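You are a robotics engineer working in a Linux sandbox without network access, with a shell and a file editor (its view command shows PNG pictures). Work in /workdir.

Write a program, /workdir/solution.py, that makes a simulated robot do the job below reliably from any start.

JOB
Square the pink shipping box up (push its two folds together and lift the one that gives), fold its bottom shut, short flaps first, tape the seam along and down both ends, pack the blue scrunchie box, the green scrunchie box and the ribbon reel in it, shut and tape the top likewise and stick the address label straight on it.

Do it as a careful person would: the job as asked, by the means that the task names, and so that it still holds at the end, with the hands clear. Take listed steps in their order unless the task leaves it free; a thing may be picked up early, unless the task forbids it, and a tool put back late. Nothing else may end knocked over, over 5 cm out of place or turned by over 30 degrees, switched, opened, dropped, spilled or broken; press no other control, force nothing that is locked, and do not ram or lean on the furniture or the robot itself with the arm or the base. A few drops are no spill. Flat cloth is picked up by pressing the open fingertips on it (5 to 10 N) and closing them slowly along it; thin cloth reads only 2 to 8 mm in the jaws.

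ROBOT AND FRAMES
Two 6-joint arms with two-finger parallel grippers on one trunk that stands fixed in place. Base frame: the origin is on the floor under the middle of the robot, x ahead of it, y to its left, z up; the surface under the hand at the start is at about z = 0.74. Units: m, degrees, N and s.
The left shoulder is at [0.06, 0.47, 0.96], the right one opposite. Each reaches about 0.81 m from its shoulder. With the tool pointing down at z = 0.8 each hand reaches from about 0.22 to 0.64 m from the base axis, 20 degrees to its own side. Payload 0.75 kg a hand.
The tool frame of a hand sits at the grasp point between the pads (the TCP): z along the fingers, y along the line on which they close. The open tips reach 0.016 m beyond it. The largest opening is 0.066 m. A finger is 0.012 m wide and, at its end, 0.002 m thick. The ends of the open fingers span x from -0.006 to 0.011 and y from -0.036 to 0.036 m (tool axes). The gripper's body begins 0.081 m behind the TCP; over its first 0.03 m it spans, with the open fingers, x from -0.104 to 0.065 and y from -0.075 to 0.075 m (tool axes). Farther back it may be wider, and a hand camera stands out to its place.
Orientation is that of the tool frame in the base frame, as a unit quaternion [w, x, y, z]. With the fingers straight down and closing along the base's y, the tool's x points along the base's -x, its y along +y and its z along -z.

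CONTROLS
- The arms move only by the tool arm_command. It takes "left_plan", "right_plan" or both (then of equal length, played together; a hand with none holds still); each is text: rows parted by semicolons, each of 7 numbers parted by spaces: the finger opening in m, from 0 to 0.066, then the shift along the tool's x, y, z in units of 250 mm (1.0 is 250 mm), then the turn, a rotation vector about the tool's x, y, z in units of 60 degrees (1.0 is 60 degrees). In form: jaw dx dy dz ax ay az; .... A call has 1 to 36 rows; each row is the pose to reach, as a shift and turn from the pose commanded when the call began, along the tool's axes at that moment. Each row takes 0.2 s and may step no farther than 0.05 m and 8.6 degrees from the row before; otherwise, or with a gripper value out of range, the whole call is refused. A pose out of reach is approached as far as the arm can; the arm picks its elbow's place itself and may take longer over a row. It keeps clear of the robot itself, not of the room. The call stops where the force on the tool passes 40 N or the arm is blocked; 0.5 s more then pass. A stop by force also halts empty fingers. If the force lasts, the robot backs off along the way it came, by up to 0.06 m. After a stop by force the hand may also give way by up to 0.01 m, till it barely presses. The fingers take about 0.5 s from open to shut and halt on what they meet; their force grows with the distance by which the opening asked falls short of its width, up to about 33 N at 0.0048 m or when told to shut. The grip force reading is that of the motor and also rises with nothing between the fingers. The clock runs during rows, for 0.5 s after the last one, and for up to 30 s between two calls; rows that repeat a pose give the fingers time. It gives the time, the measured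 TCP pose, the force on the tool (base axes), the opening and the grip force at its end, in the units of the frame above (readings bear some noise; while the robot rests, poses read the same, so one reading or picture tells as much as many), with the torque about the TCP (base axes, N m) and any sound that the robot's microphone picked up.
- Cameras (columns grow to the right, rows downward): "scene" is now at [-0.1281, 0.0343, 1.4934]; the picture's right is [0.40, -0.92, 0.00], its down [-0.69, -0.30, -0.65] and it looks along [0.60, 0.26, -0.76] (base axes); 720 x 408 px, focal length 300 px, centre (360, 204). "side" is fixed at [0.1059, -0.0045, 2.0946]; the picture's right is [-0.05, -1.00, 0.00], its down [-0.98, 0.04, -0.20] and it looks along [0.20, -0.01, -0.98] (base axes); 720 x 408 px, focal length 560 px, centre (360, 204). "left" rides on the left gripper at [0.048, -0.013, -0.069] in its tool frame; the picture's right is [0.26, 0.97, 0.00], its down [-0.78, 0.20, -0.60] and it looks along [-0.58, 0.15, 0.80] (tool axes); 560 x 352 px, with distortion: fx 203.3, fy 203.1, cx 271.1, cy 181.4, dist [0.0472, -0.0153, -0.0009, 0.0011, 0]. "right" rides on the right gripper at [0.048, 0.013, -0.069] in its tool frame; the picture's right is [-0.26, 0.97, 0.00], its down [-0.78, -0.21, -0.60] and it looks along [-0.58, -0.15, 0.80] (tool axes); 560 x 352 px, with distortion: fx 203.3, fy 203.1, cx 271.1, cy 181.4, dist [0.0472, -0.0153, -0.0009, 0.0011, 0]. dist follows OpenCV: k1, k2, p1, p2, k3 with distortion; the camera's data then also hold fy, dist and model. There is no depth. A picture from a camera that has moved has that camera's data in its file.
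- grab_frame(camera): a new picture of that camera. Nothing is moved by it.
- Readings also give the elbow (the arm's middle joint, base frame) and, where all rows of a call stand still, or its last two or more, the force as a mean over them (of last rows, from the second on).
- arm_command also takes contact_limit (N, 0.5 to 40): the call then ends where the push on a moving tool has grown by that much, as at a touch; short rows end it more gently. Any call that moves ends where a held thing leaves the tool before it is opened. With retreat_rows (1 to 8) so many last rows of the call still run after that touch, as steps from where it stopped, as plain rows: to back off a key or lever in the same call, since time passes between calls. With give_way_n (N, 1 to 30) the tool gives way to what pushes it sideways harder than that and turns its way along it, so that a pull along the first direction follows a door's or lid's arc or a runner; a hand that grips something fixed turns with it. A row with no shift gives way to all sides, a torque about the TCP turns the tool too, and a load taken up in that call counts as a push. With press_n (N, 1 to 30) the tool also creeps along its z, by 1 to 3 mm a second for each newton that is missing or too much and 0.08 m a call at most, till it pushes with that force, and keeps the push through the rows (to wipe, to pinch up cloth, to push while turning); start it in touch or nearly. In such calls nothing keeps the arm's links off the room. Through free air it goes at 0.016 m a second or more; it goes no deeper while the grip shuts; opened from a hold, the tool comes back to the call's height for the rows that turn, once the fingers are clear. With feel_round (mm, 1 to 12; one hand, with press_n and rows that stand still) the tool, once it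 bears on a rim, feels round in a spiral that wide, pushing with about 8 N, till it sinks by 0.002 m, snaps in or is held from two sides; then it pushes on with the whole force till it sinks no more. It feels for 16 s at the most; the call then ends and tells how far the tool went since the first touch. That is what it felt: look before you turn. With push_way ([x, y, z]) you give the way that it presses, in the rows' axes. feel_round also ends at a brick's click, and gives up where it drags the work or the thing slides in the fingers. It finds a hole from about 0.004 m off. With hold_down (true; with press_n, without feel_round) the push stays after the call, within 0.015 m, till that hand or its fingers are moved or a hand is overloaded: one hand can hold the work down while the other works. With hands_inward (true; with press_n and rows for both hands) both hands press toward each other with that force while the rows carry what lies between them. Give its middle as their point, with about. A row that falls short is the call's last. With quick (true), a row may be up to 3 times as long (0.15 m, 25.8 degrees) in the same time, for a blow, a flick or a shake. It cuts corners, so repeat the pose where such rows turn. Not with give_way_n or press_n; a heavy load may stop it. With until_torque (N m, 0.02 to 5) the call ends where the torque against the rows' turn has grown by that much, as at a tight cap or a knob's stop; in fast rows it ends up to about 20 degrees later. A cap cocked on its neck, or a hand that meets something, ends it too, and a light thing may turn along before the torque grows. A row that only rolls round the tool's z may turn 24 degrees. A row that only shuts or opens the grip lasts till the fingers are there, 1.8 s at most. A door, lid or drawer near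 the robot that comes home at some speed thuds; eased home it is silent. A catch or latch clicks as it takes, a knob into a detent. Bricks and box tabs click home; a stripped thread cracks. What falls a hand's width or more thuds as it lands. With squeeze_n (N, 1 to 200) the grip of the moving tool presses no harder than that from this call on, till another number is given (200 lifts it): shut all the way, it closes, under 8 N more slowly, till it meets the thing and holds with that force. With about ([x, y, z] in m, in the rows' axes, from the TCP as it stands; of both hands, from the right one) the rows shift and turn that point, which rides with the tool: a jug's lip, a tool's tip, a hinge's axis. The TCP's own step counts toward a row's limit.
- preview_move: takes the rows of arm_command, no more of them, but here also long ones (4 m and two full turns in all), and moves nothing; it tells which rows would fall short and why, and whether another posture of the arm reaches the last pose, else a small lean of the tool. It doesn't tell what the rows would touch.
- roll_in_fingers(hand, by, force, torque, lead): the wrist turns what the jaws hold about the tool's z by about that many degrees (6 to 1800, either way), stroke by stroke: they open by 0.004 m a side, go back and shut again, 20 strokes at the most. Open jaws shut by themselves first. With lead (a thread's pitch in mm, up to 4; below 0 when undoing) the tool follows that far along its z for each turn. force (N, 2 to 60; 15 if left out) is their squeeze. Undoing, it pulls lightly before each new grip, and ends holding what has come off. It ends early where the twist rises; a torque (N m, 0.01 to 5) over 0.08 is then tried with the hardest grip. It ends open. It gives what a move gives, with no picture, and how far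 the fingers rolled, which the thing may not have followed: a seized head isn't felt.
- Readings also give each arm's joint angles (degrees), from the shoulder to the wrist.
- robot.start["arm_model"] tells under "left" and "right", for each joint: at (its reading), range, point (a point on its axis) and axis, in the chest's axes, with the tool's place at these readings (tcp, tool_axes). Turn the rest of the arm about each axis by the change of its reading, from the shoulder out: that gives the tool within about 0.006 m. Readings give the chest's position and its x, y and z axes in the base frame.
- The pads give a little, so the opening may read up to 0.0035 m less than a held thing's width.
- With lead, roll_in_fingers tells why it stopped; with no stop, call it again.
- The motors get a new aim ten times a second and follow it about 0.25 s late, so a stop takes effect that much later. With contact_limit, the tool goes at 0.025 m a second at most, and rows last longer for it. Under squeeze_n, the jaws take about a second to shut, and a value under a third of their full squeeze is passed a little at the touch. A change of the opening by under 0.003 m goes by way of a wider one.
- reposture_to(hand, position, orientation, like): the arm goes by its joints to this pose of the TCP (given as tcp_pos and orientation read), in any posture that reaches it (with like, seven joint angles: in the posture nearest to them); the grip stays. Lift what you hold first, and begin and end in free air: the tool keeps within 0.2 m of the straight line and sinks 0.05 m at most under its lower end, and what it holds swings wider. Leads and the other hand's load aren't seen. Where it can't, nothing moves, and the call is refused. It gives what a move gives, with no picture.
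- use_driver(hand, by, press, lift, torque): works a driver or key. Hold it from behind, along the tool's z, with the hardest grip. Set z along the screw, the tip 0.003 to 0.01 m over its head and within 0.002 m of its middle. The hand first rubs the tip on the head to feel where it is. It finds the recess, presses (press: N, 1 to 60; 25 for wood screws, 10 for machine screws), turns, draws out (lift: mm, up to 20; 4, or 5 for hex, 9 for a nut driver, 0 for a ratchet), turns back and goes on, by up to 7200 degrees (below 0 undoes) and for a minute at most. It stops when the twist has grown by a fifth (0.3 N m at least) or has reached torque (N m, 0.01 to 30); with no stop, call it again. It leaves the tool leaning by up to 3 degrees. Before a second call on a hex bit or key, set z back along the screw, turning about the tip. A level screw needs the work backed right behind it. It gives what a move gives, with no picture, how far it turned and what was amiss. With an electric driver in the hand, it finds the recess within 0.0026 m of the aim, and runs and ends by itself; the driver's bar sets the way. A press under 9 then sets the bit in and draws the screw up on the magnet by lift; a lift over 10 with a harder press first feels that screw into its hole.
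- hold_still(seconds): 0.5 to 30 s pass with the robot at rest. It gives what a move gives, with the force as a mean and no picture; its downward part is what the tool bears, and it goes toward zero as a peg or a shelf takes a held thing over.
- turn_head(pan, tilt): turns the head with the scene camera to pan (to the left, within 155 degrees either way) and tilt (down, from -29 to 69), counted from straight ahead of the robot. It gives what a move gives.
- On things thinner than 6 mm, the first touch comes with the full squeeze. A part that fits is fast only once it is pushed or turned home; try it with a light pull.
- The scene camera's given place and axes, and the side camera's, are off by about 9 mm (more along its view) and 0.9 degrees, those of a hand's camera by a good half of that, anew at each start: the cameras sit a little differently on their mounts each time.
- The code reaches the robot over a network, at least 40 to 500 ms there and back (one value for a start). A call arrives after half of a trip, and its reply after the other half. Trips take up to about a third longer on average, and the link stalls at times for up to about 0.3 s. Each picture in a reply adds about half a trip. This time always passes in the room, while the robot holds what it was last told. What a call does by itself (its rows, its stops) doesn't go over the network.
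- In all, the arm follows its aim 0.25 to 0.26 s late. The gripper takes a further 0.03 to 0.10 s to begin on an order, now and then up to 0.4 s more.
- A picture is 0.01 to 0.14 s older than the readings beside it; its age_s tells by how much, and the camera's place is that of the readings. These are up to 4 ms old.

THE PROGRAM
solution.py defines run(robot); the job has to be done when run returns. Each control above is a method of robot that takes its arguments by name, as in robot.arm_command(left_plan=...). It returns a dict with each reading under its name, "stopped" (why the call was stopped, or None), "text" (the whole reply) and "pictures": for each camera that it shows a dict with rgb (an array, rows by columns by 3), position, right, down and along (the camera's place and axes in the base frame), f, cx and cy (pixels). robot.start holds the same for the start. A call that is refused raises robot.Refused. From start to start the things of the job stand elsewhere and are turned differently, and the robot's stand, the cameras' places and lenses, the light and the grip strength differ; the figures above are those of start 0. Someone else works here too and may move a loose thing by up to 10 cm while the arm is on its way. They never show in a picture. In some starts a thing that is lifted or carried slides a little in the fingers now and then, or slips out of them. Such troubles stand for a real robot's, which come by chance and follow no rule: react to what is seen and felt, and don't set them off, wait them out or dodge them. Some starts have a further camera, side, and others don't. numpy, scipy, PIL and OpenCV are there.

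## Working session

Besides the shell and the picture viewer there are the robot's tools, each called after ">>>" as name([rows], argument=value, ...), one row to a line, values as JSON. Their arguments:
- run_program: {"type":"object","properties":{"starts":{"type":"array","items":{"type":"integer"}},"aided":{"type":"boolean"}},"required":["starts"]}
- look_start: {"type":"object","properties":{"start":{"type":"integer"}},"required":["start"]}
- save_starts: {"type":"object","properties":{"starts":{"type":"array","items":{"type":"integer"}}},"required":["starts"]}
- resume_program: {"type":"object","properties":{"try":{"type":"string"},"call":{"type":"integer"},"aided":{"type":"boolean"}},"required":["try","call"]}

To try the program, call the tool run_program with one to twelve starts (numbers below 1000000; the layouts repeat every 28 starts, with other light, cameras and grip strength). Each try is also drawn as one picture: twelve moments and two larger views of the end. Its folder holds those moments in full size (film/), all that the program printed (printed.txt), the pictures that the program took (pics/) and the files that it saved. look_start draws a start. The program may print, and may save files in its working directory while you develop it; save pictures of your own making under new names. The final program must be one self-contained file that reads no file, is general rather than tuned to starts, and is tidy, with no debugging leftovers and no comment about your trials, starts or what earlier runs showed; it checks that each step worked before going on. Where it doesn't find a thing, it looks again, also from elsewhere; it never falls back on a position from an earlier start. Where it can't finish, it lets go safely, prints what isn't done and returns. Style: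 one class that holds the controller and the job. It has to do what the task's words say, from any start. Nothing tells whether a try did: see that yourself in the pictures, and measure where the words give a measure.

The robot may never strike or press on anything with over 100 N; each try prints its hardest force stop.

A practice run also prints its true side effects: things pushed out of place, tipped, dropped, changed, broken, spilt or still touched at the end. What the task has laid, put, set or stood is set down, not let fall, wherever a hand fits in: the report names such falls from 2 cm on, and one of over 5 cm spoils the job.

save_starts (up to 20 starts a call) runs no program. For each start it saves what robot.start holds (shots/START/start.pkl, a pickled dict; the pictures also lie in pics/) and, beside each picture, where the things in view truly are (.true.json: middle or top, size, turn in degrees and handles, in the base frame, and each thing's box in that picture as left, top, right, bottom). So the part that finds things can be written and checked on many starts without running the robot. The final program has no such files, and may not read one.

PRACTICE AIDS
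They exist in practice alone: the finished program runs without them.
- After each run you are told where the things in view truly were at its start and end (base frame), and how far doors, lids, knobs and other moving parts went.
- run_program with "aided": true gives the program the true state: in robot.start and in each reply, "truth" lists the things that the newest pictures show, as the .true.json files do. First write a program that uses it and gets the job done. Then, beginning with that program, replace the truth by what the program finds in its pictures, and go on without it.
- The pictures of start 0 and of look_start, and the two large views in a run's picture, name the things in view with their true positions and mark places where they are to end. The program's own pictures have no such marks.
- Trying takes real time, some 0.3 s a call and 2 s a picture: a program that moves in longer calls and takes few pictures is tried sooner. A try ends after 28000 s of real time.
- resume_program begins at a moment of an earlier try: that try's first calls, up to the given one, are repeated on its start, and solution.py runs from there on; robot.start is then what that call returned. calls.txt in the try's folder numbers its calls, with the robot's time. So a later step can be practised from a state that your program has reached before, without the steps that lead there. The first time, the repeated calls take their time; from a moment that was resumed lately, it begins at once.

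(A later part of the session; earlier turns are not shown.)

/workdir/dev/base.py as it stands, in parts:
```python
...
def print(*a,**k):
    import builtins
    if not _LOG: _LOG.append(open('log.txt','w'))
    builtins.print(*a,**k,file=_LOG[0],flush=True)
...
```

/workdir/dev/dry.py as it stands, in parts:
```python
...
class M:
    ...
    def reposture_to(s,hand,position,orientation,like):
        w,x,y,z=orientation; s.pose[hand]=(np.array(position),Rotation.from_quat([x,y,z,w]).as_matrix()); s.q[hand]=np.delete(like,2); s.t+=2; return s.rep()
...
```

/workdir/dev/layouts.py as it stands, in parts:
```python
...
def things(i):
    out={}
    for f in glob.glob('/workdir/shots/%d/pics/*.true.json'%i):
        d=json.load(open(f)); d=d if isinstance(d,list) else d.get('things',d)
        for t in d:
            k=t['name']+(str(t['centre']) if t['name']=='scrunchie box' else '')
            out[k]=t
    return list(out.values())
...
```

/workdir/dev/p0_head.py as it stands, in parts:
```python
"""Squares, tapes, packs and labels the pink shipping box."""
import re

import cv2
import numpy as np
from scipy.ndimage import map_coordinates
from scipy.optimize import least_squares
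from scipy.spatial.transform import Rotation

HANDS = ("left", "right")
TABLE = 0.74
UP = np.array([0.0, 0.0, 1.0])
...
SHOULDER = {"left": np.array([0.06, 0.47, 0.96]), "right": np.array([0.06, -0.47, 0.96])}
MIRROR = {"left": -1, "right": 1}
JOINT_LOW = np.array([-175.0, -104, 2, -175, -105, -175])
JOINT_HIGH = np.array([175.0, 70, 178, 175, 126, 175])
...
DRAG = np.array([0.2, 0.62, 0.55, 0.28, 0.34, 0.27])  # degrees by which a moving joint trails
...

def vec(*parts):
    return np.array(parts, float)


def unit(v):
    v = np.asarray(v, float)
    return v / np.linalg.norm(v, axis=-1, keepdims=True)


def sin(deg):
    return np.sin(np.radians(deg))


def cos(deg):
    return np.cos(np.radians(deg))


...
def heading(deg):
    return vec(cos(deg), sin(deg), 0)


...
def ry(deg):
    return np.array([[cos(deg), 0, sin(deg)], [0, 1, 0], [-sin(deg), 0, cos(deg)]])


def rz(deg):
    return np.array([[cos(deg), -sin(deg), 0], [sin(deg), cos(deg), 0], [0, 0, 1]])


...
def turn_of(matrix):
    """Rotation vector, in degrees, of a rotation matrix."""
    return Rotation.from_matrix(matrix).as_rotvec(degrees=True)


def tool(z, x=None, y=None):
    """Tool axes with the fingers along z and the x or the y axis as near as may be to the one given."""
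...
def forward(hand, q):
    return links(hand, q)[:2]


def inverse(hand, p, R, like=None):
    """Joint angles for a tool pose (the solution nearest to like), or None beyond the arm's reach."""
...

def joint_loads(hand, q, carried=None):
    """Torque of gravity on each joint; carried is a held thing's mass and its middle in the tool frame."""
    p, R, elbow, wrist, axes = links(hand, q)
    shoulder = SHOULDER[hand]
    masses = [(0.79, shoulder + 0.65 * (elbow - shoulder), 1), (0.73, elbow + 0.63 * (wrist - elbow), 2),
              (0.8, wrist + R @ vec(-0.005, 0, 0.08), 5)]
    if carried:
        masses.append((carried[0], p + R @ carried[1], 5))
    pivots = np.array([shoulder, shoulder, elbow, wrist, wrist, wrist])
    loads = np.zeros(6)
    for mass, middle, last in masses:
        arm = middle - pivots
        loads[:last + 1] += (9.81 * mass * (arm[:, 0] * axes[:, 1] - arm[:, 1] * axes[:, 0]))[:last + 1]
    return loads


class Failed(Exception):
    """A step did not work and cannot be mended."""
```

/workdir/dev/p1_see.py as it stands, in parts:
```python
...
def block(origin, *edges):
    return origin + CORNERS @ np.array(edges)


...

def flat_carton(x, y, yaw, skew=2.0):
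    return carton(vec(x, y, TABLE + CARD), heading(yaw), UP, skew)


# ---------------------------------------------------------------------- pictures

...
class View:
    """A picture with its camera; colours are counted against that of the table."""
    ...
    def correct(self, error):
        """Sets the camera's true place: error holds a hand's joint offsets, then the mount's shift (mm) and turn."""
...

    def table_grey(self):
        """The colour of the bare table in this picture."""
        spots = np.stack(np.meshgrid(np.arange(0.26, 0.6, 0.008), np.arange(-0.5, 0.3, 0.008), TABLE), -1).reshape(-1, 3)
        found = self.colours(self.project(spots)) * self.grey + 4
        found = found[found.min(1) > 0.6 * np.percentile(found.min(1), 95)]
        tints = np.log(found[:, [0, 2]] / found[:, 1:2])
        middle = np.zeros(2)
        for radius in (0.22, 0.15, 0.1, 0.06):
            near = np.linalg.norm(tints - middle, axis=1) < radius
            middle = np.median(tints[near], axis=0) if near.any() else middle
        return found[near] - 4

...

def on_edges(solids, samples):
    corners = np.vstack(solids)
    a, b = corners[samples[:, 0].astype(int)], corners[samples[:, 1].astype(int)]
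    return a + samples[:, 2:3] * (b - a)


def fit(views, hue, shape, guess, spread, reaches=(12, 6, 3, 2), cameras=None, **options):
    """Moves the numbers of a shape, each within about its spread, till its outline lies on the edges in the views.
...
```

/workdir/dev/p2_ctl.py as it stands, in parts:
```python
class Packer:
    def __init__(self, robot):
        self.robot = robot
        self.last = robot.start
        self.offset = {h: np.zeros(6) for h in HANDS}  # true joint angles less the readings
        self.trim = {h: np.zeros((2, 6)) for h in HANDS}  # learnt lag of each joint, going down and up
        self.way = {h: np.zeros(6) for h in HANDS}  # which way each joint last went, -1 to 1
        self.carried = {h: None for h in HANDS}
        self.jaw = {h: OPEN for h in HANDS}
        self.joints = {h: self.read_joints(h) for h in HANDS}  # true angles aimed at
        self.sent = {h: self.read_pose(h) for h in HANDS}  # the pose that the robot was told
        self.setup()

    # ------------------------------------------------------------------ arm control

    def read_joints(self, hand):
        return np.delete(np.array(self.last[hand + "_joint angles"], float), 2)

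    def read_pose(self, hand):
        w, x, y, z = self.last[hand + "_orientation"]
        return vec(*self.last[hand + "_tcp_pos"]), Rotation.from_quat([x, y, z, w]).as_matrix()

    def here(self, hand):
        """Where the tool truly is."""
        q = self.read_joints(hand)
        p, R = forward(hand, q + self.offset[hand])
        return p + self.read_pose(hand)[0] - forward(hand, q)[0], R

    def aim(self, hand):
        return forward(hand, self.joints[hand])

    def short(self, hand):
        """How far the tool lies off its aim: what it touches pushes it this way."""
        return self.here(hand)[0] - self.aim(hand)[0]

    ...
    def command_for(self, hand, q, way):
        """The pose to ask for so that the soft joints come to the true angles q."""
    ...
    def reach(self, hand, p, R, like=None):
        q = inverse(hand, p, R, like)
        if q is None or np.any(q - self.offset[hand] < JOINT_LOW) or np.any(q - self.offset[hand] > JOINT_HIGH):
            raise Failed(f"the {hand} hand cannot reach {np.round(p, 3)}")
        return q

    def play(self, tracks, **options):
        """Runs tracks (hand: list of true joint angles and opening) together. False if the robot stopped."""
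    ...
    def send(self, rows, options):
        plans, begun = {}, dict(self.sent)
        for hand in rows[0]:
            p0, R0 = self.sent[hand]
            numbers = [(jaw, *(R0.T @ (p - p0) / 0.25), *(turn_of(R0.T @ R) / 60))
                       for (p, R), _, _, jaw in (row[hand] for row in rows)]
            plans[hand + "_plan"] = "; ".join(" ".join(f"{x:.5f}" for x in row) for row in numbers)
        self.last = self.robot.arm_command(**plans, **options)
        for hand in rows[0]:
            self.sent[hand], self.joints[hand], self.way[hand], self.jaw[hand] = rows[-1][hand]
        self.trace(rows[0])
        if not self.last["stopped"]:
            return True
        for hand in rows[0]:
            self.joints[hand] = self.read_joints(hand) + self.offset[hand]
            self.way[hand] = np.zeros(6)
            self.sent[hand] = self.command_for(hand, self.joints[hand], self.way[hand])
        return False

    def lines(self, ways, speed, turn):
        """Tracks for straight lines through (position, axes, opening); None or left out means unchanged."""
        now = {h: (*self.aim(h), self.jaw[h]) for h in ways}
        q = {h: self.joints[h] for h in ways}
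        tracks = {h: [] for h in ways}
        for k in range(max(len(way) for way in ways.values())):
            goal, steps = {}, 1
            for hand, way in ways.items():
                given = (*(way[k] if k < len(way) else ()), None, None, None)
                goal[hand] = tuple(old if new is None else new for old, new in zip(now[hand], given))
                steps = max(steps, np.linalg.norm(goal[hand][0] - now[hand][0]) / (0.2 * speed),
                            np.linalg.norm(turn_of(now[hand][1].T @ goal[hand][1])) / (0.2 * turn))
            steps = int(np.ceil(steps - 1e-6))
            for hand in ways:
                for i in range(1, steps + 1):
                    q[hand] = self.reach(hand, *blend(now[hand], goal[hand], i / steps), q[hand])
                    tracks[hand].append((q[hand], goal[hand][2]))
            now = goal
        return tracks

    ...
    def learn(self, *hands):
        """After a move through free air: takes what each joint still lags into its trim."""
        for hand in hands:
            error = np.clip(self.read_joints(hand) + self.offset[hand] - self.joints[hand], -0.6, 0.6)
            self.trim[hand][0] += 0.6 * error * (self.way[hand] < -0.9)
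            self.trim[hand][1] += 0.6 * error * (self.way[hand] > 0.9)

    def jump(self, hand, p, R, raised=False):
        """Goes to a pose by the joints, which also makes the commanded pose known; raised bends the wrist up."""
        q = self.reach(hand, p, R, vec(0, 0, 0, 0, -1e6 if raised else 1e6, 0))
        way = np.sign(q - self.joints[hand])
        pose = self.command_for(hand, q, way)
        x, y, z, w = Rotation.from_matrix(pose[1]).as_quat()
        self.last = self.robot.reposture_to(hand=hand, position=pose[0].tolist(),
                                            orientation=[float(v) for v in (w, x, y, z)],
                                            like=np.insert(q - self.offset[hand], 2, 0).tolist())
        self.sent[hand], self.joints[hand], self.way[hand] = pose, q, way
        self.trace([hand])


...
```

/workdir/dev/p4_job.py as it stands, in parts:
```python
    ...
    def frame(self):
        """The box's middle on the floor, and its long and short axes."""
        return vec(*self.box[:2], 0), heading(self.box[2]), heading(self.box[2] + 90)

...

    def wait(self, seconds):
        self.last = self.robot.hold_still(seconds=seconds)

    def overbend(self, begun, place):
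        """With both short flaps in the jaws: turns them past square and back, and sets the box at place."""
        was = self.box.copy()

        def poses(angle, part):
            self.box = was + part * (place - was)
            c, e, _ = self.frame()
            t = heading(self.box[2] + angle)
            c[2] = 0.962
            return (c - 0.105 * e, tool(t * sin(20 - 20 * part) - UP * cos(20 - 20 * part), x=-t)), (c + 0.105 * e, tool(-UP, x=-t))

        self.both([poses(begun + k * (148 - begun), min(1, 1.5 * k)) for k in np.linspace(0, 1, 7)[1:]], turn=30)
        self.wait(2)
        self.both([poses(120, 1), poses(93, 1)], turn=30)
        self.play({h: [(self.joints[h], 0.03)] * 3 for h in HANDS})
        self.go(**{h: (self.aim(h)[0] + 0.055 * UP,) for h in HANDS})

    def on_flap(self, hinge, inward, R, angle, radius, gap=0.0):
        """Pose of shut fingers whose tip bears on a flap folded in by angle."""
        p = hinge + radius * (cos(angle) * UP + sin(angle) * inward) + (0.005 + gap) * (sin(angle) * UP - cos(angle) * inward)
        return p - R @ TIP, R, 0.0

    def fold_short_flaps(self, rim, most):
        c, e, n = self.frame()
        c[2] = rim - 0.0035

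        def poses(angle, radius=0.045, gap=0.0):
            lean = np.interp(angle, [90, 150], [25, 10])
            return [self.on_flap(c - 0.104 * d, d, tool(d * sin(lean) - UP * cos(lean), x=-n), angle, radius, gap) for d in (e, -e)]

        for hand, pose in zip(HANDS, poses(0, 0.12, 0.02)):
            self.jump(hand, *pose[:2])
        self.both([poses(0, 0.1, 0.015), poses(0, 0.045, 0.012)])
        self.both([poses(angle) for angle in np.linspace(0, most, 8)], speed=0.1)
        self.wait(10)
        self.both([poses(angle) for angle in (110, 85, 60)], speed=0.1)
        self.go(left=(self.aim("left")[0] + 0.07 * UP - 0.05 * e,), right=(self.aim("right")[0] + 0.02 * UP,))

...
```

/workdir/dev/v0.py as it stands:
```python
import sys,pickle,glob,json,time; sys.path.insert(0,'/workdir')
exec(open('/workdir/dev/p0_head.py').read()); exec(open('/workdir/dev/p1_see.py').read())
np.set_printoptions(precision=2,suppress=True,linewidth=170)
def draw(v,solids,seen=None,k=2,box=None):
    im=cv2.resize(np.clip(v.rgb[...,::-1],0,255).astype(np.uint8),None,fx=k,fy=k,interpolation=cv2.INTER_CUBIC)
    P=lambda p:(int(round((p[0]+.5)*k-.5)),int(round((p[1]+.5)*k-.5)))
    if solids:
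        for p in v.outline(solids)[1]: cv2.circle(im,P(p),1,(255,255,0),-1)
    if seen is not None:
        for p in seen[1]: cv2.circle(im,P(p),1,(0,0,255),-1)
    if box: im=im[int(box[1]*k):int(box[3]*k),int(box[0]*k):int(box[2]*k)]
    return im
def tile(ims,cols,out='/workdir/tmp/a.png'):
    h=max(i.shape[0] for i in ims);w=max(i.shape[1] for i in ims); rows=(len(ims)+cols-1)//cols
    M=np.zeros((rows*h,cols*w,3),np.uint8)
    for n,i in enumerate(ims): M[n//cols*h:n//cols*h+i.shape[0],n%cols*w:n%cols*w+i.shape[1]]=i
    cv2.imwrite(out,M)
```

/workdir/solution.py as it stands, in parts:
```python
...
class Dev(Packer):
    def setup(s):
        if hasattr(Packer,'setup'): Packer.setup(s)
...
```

```bash
cd /workdir/dev; cp p2_ctl.py old_ctl.py; cp p4_job.py old_job.py; cp dbg.py old_dbg.py; python3 - <<'E'
s=open('p2_ctl.py').read()
s=s.replace('''        self.sent = {h: self.read_pose(h) for h in HANDS}  # the pose that the robot was told
        self.setup()
''','''        self.sent = {h: self.read_pose(h) for h in HANDS}  # the pose that the robot was told
        self.unsure = set(HANDS)  # hands whose told pose is not exactly known
        self.heard = []
        self.error = {"left": np.zeros(12), "right": np.zeros(12), "scene": np.zeros(6)}  # see View.correct
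        self.grey = {}
        self.things = {}  # name: x, y and yaw
        self.walls = {}  # name: x, y, yaw, length, width and top of what the hands keep clear of
        self.leaflet = 0.53  # nothing tall stands nearer than this
        self.box = None  # the opened box's middle (x, y) and yaw
''')
a=s.index("        self.trace(rows[0])"); b=s.index("    def lines(")
s=s[:a]+'''        self.heard += re.findall(r"\\w+", " ".join(re.findall(r"heard:(.*)", self.last["text"])))
        astray = [h for h in rows[0] if np.linalg.norm(self.short(h)) > 0.008 and f"{h} hand out of reach" in self.last["text"]]
        for hand in rows[0] if self.last["stopped"] else astray:
            self.joints[hand] = self.read_joints(hand) + self.offset[hand]
            self.way[hand] = np.zeros(6)
            self.sent[hand] = self.read_pose(hand)
            self.unsure.add(hand)
        return not self.last["stopped"] and not astray

'''+s[b:]
s=s.replace("plans, begun = {}, dict(self.sent)","plans = {}")
a=s.index("    def jump(")
s=s[:a]+'''    def wait(self, seconds):
        self.last = self.robot.hold_still(seconds=seconds)

    def jump(self, hand, q):
        """Lets the robot go to these joint angles by itself, which also makes the told pose known."""
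        way = np.clip(6 * (q - self.joints[hand]) / DRAG, -1, 1)
        pose = self.command_for(hand, q, way)
        x, y, z, w = Rotation.from_matrix(pose[1]).as_quat()
        try:
            self.last = self.robot.reposture_to(hand=hand, position=pose[0].tolist(),
                                                orientation=[float(v) for v in (w, x, y, z)],
                                                like=np.insert(q - self.offset[hand], 2, 0).tolist())
        except self.robot.Refused:
            return False
        self.sent[hand], self.joints[hand], self.way[hand] = pose, q, way
        self.unsure.discard(hand)
        return True

    # ------------------------------------------------------------------ ways through the room

    def room(self, hand, p, R, jaw=None, ignore=()):
        """How far the hand in this pose keeps from everything."""
        points = p + hand_points(hand, self.jaw[hand] if jaw is None else jaw) @ R.T
        if self.carried[hand]:
            points = np.vstack([points, p + self.carried[hand][2] @ R.T])
        x, y, z = points.T
        gaps = [z - TABLE, np.maximum(x - 0.19, z - 0.838), np.maximum(0.34 - y, z - 0.9), np.maximum(0.45 - y, z - 1.12),
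                np.max([0.8 * (self.leaflet - x) + 0.5 * (z - TABLE), y - 0.06, z - 1.01], axis=0)]
        gaps += [gap_to(wall, points) for name, wall in self.walls.items() if name not in ignore]
        return float(np.min(gaps))

    def posture(self, hand, p, R, raised=False):
        """Joint angles for a pose, with the wrist bent down or raised."""
        return self.reach(hand, p, R, vec(0, 0, 0, 0, -1e6 if raised else 1e6, 0))

    def sweep(self, hand, *postures):
        """The track through these joint angles with all joints turning evenly."""
        track, start = [], self.joints[hand]
        for q in postures:
            steps = int((np.abs(q - start) / (4.5, 4.5, 4.5, 7, 7, 8)).max()) + 1
            track += [(start + (q - start) * (i + 1) / steps, self.jaw[hand]) for i in range(steps)]
            start = q
        return track

    def route(self, hand, goal):
        """A track to the joint angles goal that keeps clear of everything, rising on the way as far as needed."""
        ends = [(*forward(hand, q), q) for q in (self.joints[hand], goal)]
        rooms = [self.room(hand, p, R) for p, R, _ in ends]
        options = []
        for rise in np.arange(0, 0.29, 0.04):
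            for inward in (0, 0.5):
                level = min(p[2] for p, _, _ in ends) + rise
                over = [inverse(hand, p + max(level - p[2], 0) * (UP + inward * unit((SHOULDER[hand] - p) * (1, 1, 0))), R, q)
                        for p, R, q in ends]
                if any(q is None or not within_limits(q - self.offset[hand]) for q in over):
                    continue
                track = self.sweep(hand, *over, goal)
                spare = 1.0
                for q, _ in track:
                    p, R = forward(hand, q)
                    needed = min(0.025, *(room + 0.3 * np.linalg.norm(p - end[0]) for room, end in zip(rooms, ends)))
                    spare = min(spare, self.room(hand, p, R) - needed)
                if spare > -0.003:
                    return track
                options.append((spare, len(options), track))
        return max(options)[2] if options else self.sweep(hand, goal)

    def travel(self, **goals):
        """Takes hands through free air to these joint angles."""
        for attempt in range(3):
            for hand in self.unsure & set(goals):
                self.jump(hand, self.read_joints(hand) + self.offset[hand] - vec(0, 1, 0, 0, 0, 0))
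            self.play({hand: self.route(hand, q) for hand, q in goals.items()})
            off = {hand: np.abs(self.read_joints(hand) + self.offset[hand] - q) for hand, q in goals.items()}
            for hand in goals:
                if np.linalg.norm(self.short(hand)) < 0.01 and hand not in self.unsure and off[hand].max() > 25:
                    self.jump(hand, goals[hand])
            if all(np.linalg.norm(self.here(hand)[0] - forward(hand, q)[0]) < 0.012 for hand, q in goals.items()):
                return self.learn(*goals)
            self.unsure.update(goals)
        raise Failed("an arm does not get where it is sent")

    def park(self, *hands):
        """Takes hands out of the scene camera's view of the table."""
        self.travel(**{h: self.posture(h, vec(0.27, -0.39 * MIRROR[h] - 0.02, 1.08), tool(-UP, x=vec(-1, 0, 0))) for h in hands})

'''
s=s.replace('''        if q is None or np.any(q - self.offset[hand] < JOINT_LOW) or np.any(q - self.offset[hand] > JOINT_HIGH):
            raise Failed(''','''        if q is None or not within_limits(q - self.offset[hand]):
            raise Unreachable(''')
open('p2_ctl.py','w').write(s)
s=open('p0_head.py').read()
s=s.replace('''def joint_loads(''','''def within_limits(q):
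    return bool(np.all((q >= JOINT_LOW) & (q <= JOINT_HIGH)))


@lru_cache(maxsize=None)
def hand_points(hand, jaw):
    """Points on the hand's surface, in the tool frame."""
    def grid(x, y, z, *counts):
        return [*product(*(np.linspace(*span, count) for span, count in zip((x, y, z), counts)))]

    sections = ((0.016, -0.002, 0.009, 0.002), (0.0, -0.007, 0.013, 0.008), (-0.02, -0.016, 0.019, 0.017),
                (-0.045, -0.033, 0.027, 0.026), (-0.07, -0.025, 0.025, 0.026))
    fingers = [(x, side * (jaw / 2 + y), z) for side in (-1, 1) for z, x0, x1, thick in sections for x in (x0, x1) for y in (0, thick)]
    camera = 0.013 * MIRROR[hand]
    return np.array(fingers + grid((-0.025, 0.022), (-0.075, 0.075), (-0.104, -0.081), 2, 7, 2)
                    + grid((-0.04, 0.025), (-0.028, 0.028), (-0.23, -0.104), 2, 2, 5)
                    + grid((-0.112, -0.05), (-0.022, 0.022), (-0.14, -0.095), 3, 2, 2)
                    + grid((0.035, 0.065), (camera - 0.012, camera + 0.012), (-0.09, -0.069), 2, 2, 2))


def gap_to(wall, points):
    """Distances of points from an upright block given as x, y, yaw, length, width and top; below 0 inside it."""
    x, y, yaw, length, width, top = wall
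    beyond = np.abs((points - vec(x, y, 0)) @ rz(yaw)) - vec(length / 2, width / 2, top)
    return np.linalg.norm(np.maximum(beyond, 0), axis=-1) + np.minimum(beyond.max(-1), 0)


def joint_loads(''')
s=s.replace("import re\n","import re\nfrom functools import lru_cache\nfrom itertools import product\n").replace("from scipy.optimize import least_squares\n","")
s=s.replace('''    """A step did not work and cannot be mended."""

''','''    """A step did not work."""


class Unreachable(Failed):
    """A pose lies beyond an arm's reach."""

''')
s=s.replace("carried is a held thing's mass and its middle in the tool frame.","carried begins with a held thing's mass and its middle in the tool frame.")
open('p0_head.py','w').write(s)
s=open('p1_see.py').read()
a=s.index("def flat_carton"); b=s.index("# ---------------------------------------------------------------------- pictures")
s=s[:a]+'''def flat_top(x, y, yaw):
    """The upper layer of the flat box whose middle lies here: the lower one is too dark to count."""
    e, n = heading(yaw), heading(yaw + 90)
    left, crease, right = (vec(x, y, z) + s * e for s, z in ((-0.18, 0.7458), (-0.03, 0.7522), (0.18, 0.7522)))
    return [block(a + inset * e - half * n, b - a - 2 * inset * e, 2 * half * n, -0.002 * UP)
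            for a, b, wall, flaps in ((left, crease, 0.0445, 0.1208), (crease, right, 0.048, 0.123))
            for inset, half in ((0, wall), (0.0035, flaps))]


'''+s[b:]
s=s.replace('''    def table_grey(self):''','''    def search(self, layers, region, yaws):
        """The place and yaw within region (x from, x to, y from, y to) where a pattern fits best, and how well.
        Each layer is a hue, a height, and a function that weighs the places along and across the pattern."""
        step, half = 0.004, 55
        xs, ys = (np.arange(low - half * step, high + half * step, step) for low, high in (region[:2], region[2:]))
        grid = np.stack(np.meshgrid(xs, ys, 0, indexing="ij"), -1)[:, :, 0]
        shares = [self.share(hue, grid + level * UP).astype(np.float32) for hue, level, _ in layers]
        around = step * np.stack(np.meshgrid(*[np.arange(-half, half + 1)] * 2, 0, indexing="ij"), -1)[:, :, 0]
        best = (-1.0, None)
        for yaw in yaws:
            score = 0
            for share, (_, _, pattern) in zip(shares, layers):
                weights = pattern(around @ heading(yaw), around @ heading(yaw + 90))
                score = score + cv2.filter2D(share, -1, weights.astype(np.float32))[half:-half, half:-half]
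            i, j = np.unravel_index(np.argmax(score), score.shape)
            if score[i, j] > best[0]:
                best = float(score[i, j]) / len(layers), vec(xs[i + half], ys[j + half], yaw)
        return best[1], best[0]

    def table_grey(self):''')
s=s.replace('''def on_edges(''','''def patch(length, width, ahead=0.0, aside=0.0, inner=1.0, outer=-1.0):
    """A pattern for View.search: a rectangle, and a border of 0.02 m round it."""
    def weights(u, v):
        beyond = np.maximum(np.abs(u - ahead) - length / 2, np.abs(v - aside) - width / 2)
        inside, border = beyond < 0, (beyond > 0.003) & (beyond < 0.023)
        return inner * inside / inside.sum() + outer * border / border.sum()
    return weights


def on_edges(''')
open('p1_see.py','w').write(s)
E
cat > p3_look.py <<'E'
    # ------------------------------------------------------------------ looking

    def look(self, camera):
        self.last = self.robot.grab_frame(camera=camera)
        view = View(camera, self.last["pictures"][camera], None if camera == "scene" else self.read_joints(camera))
        view.correct(self.error[camera])
        if camera not in self.grey:
            self.grey[camera] = np.median(view.table_grey(), axis=0)
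        view.grey = self.grey[camera]
        return view

    def find_flat(self, view):
        guess, score = view.search([(pink, 0.75, patch(0.36, 0.246))], (0.25, 0.6, -0.48, 0.1), range(-135, -44, 5))
        if score < 0.45:
            return None
        return fit([view], pink, lambda x: flat_top(*x), guess, (0.01, 0.01, 4), (6, 3, 2))[0]

    def viewpoints(self, hand, target, count):
        """Postures, as unlike each other as may be, from which the hand's camera sees the flat box."""
        options = []
        for tilt, way, far, roll in product((8, 25, 42, 55), range(0, 360, 30), (0.24, 0.32, 0.4), range(0, 360, 30)):
            along = sin(tilt) * heading(way) - cos(tilt) * UP
            R = tool(along, x=heading(roll)) @ ry(10)
            p = target - far * along - R @ vec(0.048, 0, -0.069)
            q = inverse(hand, p, R)
            if (q is not None and 0.86 < p[2] < 1.12 and abs(q[3]) < 95 and 20 < q[4] < 112 and abs(q[5]) < 150
                    and 28 < q[2] < 130 and p[0] > 0.24 and MIRROR[hand] * p[1] < 0.12 and self.room(hand, p, R) > 0.06):
                options.append(q)
        options = np.array(options)
        chosen = [options[np.argmin(options[:, 5])]]
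        while len(chosen) < count:
            apart = np.linalg.norm((options[:, None] - chosen) * (2, 2, 1.5, 1, 1.3, 0.7), axis=2).min(1)
            chosen.append(options[np.argmax(apart)])
        return sorted(chosen, key=lambda q: q[5])
E
cat > dbg.py <<'E'


import pickle, time, os, builtins
_LOG=[]
def log(*a):
    if not _LOG: _LOG.append(open('log.txt','w'))
    builtins.print(*a,file=_LOG[0],flush=True)
def f3(v): return '['+' '.join('%.3f'%x for x in v)+']'
def f1(v): return '['+' '.join('%.1f'%x for x in v)+']'
def f0(v): return '['+' '.join('%.0f'%x for x in v)+']'
class Counted:
    def __init__(s,r,n=0): s._r=r; s.n=n; s.start=r.start; s.Refused=r.Refused; s.truth=r.start.get('truth'); s.known={}; s.take(s.truth,0)
    def take(s,truth,t):
        for x in truth or []:
            k=x['name']
            if k=='scrunchie box':
                near=[n for n in s.known if n.startswith(k)]; 
                if len(near)<2 and all(np.linalg.norm(vec(*s.known[n]['centre'])-x['centre'])>0.02 for n in near): k+=str(len(near))
                else: k=min(near,key=lambda n:np.linalg.norm(vec(*s.known[n]['centre'])-x['centre']))
            s.known[k]=x|{'t':t}
    def __getattr__(s,k):
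        f=getattr(s._r,k)
        def g(**kw):
            s.n+=1
            try: o=f(**kw)
            except s.Refused as ex: log('#%d REFUSED'%s.n,k,str(ex)[:200]); raise
            if 'truth' in o: s.truth=o['truth']; s.take(s.truth,o['t'])
            return o
        return g
class Dev(Packer):
    verbose=False
    def send(s,rows,options):
        ok=Packer.send(s,rows,options); s.trace(rows[0],ok); return ok
    def trace(s,hs,ok=True):
        r=s.last
        extra=[l for l in r['text'].split('\n') if not l.startswith(('t:','left_','right_','chest','head','left joints','right joints','truth','stops so far'))]
        for h in hs if s.verbose or not ok else ():
            p,R=s.aim(h); p2,R2=s.here(h)
            log('#%d t%.0f'%(s.robot.n,r['t']),h[0],f3(p),'e',f1((p2-p)*1e3),f1(turn_of(R2@R.T)),'F',f0(r[h+'_wrist_force']),'w%.1f'%(1e3*r[h+'_gripper_width']),'q',f0(s.read_joints(h)))
        if extra: log('   #%d >>'%s.robot.n,' | '.join(extra)[:200])
    def look(s,camera):
        v=Packer.look(s,camera)
        pickle.dump(dict(name=camera,pic=s.last['pictures'][camera],joints=v.joints,error=s.error[camera].copy(),grey=v.grey,truth=s.robot.truth,known=s.robot.known,t=s.last['t'],things=dict(s.things),box=s.box,tools={h:s.here(h) for h in HANDS}),open('view_%03d_%s.pkl'%(s.robot.n,camera),'wb'))
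        return v
    def snap(s,*cams):
        for c in cams: r=s.robot.grab_frame(camera=c)
    def T(s,name):
        l=[t for t in s.robot.truth or [] if t['name']==name]; return l[0] if l else None
    def info(s,tag='',cam=None):
        if cam: s.snap(cam)
        o=[]
        for t in s.robot.truth or []:
            n=t['name']
            if n=='pink shipping box': o.append('BOX %s yaw %s tilt %s'%(f3(t['centre']),t['yaw'],t['tilt']))
            elif n.startswith('pink') and 'now' in t: o.append('%s=%g'%(n.split()[3][0].upper()+n.split()[4][0],t['now']+0.0)) if abs(t['now'])>0.15 and n[-9:] not in('back wall','ight wall') else None
        log('   #%d'%s.robot.n,tag,' '.join(sorted(o,key=lambda x:(len(x)<12,x[1],x))))
    def note(s,tag):
        s.info('%s t%.0f short %s %s'%(tag,s.last['t'],f0(s.short('left')*1e3),f0(s.short('right')*1e3)))
    def save(s,name):
        log('== checkpoint',name,'call',s.robot.n)
        pickle.dump((s.robot.n,{k:v for k,v in s.__dict__.items() if k not in('robot','last')}|{'_truth':s.robot.truth,'_known':s.robot.known}),open('ck_%s.pkl'%name,'wb'))
def begin(robot,ck=None):
    s=Dev(Counted(robot))
    if ck:
        n,d=pickle.load(open('/workdir/runs/%s/ck_%s.pkl'%ck,'rb')); s.robot.n=n; s.__dict__.update(d); s.robot.known=d['_known']|s.robot.known
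    return s
E
cat > e40.py <<'E'
def run(robot):
    s=begin(robot)
    s.last=s.robot.turn_head(pan=-5,tilt=52)
    s.park(*HANDS)
    v=s.look('scene'); flat=s.find_flat(v); log(flat)
    for h in HANDS:
        for q in s.viewpoints(h,vec(*flat[:2],TABLE),10):
            s.travel(**{h:q}); s.look(h); log(h,f0(q),f3(s.aim(h)[0]),f1(1e3*s.short(h)),'t%.0f'%s.last['t'])
        s.park(h)
    s.look('scene'); s.save('a')
E
cat > v4.py <<'E'
from v0 import *
exec(open('p2_ctl.py').read()+open('p3_look.py').read())
for i in(0,3,6,15,16,25):
    class R: start=pickle.load(open(f'../shots/{i}/start.pkl','rb'))
    s=Packer(R); v=View('scene',R.start['pictures']['scene']); v.grey=np.median(v.table_grey(),0)
    t=time.time(); f=s.find_flat(v); t1=time.time()-t
    from layouts import things
    b=[t for t in things(i) if t['name']=='pink shipping box'][0]; c=vec(*b['centre'])+.075*heading(b['yaw'])
    print(i,f,c[:2],b['yaw'],'%.1f s'%t1)
    for h in HANDS:
        t=time.time(); Q=s.viewpoints(h,vec(*c[:2],TABLE),8); 
        if i==15: print(np.array([np.r_[q,forward(h,q)[0]*100] for q in Q]).round(),time.time()-t)
E
python3 v4.py
```

```text
0 [  0.38  -0.17 -88.71] [ 0.39 -0.16] -88.0 0.1 s
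3 [  0.4   -0.06 -84.24] [ 0.41 -0.05] -85.0 0.1 s
6 [   0.34   -0.31 -103.62] [ 0.33 -0.29] -104.0 0.1 s
15 [  0.51  -0.3  -89.26] [ 0.49 -0.29] -89.0 0.1 s
[[  49.   49.   61.   49.   31. -142.   45.  -10.   89.]
 [  66.   30.   80.  -28.   24. -113.   35.   -9.   96.]
 [  41.   50.   43.   38.   60.  -60.   49.   -4.   95.]
 [  69.   29.   89.  -55.   21.  -12.   33.   -8.   93.]
 [  55.   29.   84.   29.   23.   15.   38.   -6.   95.]
 [  54.   42.   47.   16.   55.   53.   41.   -9.   99.]
 [  44.   63.   31.   45.   54.  117.   49.  -10.   90.]
 [  42.   35.   85.   78.   32.  148.   45.   -2.   92.]] 0.17448115348815918
[[  32.   22.   60.   -9.   97. -150.   47.  -25.  106.]
 [  42.    7.  124.  -43.   38. -140.   40.  -27.   88.]
 [ -33.   -5.  129.   49.   69. -117.   36.  -50.   95.]
 [  73.  -12.  129.  -47.   68.    7.   27.  -25.   98.]
 [  -8.   28.   62.   28.  103.   21.   52.  -44.  103.]
 [  41.   50.   49.  -24.  102.  130.   49.  -21.   89.]
 [  -8.  -17.  122.   33.   60.  133.   39.  -42.  102.]
 [  46.   10.  121.  -48.   44.  147.   40.  -26.   88.]] 0.29097652435302734
16 [  0.4   -0.36 -80.99] [ 0.4  -0.37] -82.0 0.1 s
25 [  0.45  -0.25 -80.34] [ 0.46 -0.24] -81.0 0.1 s
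```

```bash
cd /workdir/dev; cat > ../mk.sh <<'E'
#!/bin/bash
# mk.sh eN.py : development build
cd /workdir/dev; cat p0_head.py p1_see.py p2_ctl.py p3_look.py p4_job.py dbg.py "$@" > ../solution.py; python3 -c "import ast;ast.parse(open('/workdir/solution.py').read())"
E
python3 - <<'E'
s=open('p0_head.py').read()
a=s.index('class Failed'); exc=s[a:]; s=s[:a]
s=s.replace("def vec(*parts):",exc+"def vec(*parts):",1)
open('p0_head.py','w').write(s)
s=open('p4_job.py').read()
s=s.replace('''    def wait(self, seconds):
        self.last = self.robot.hold_still(seconds=seconds)

''','')
open('p4_job.py','w').write("\n"+s)
E
../mk.sh e40.py
```

```text
(no output)
```

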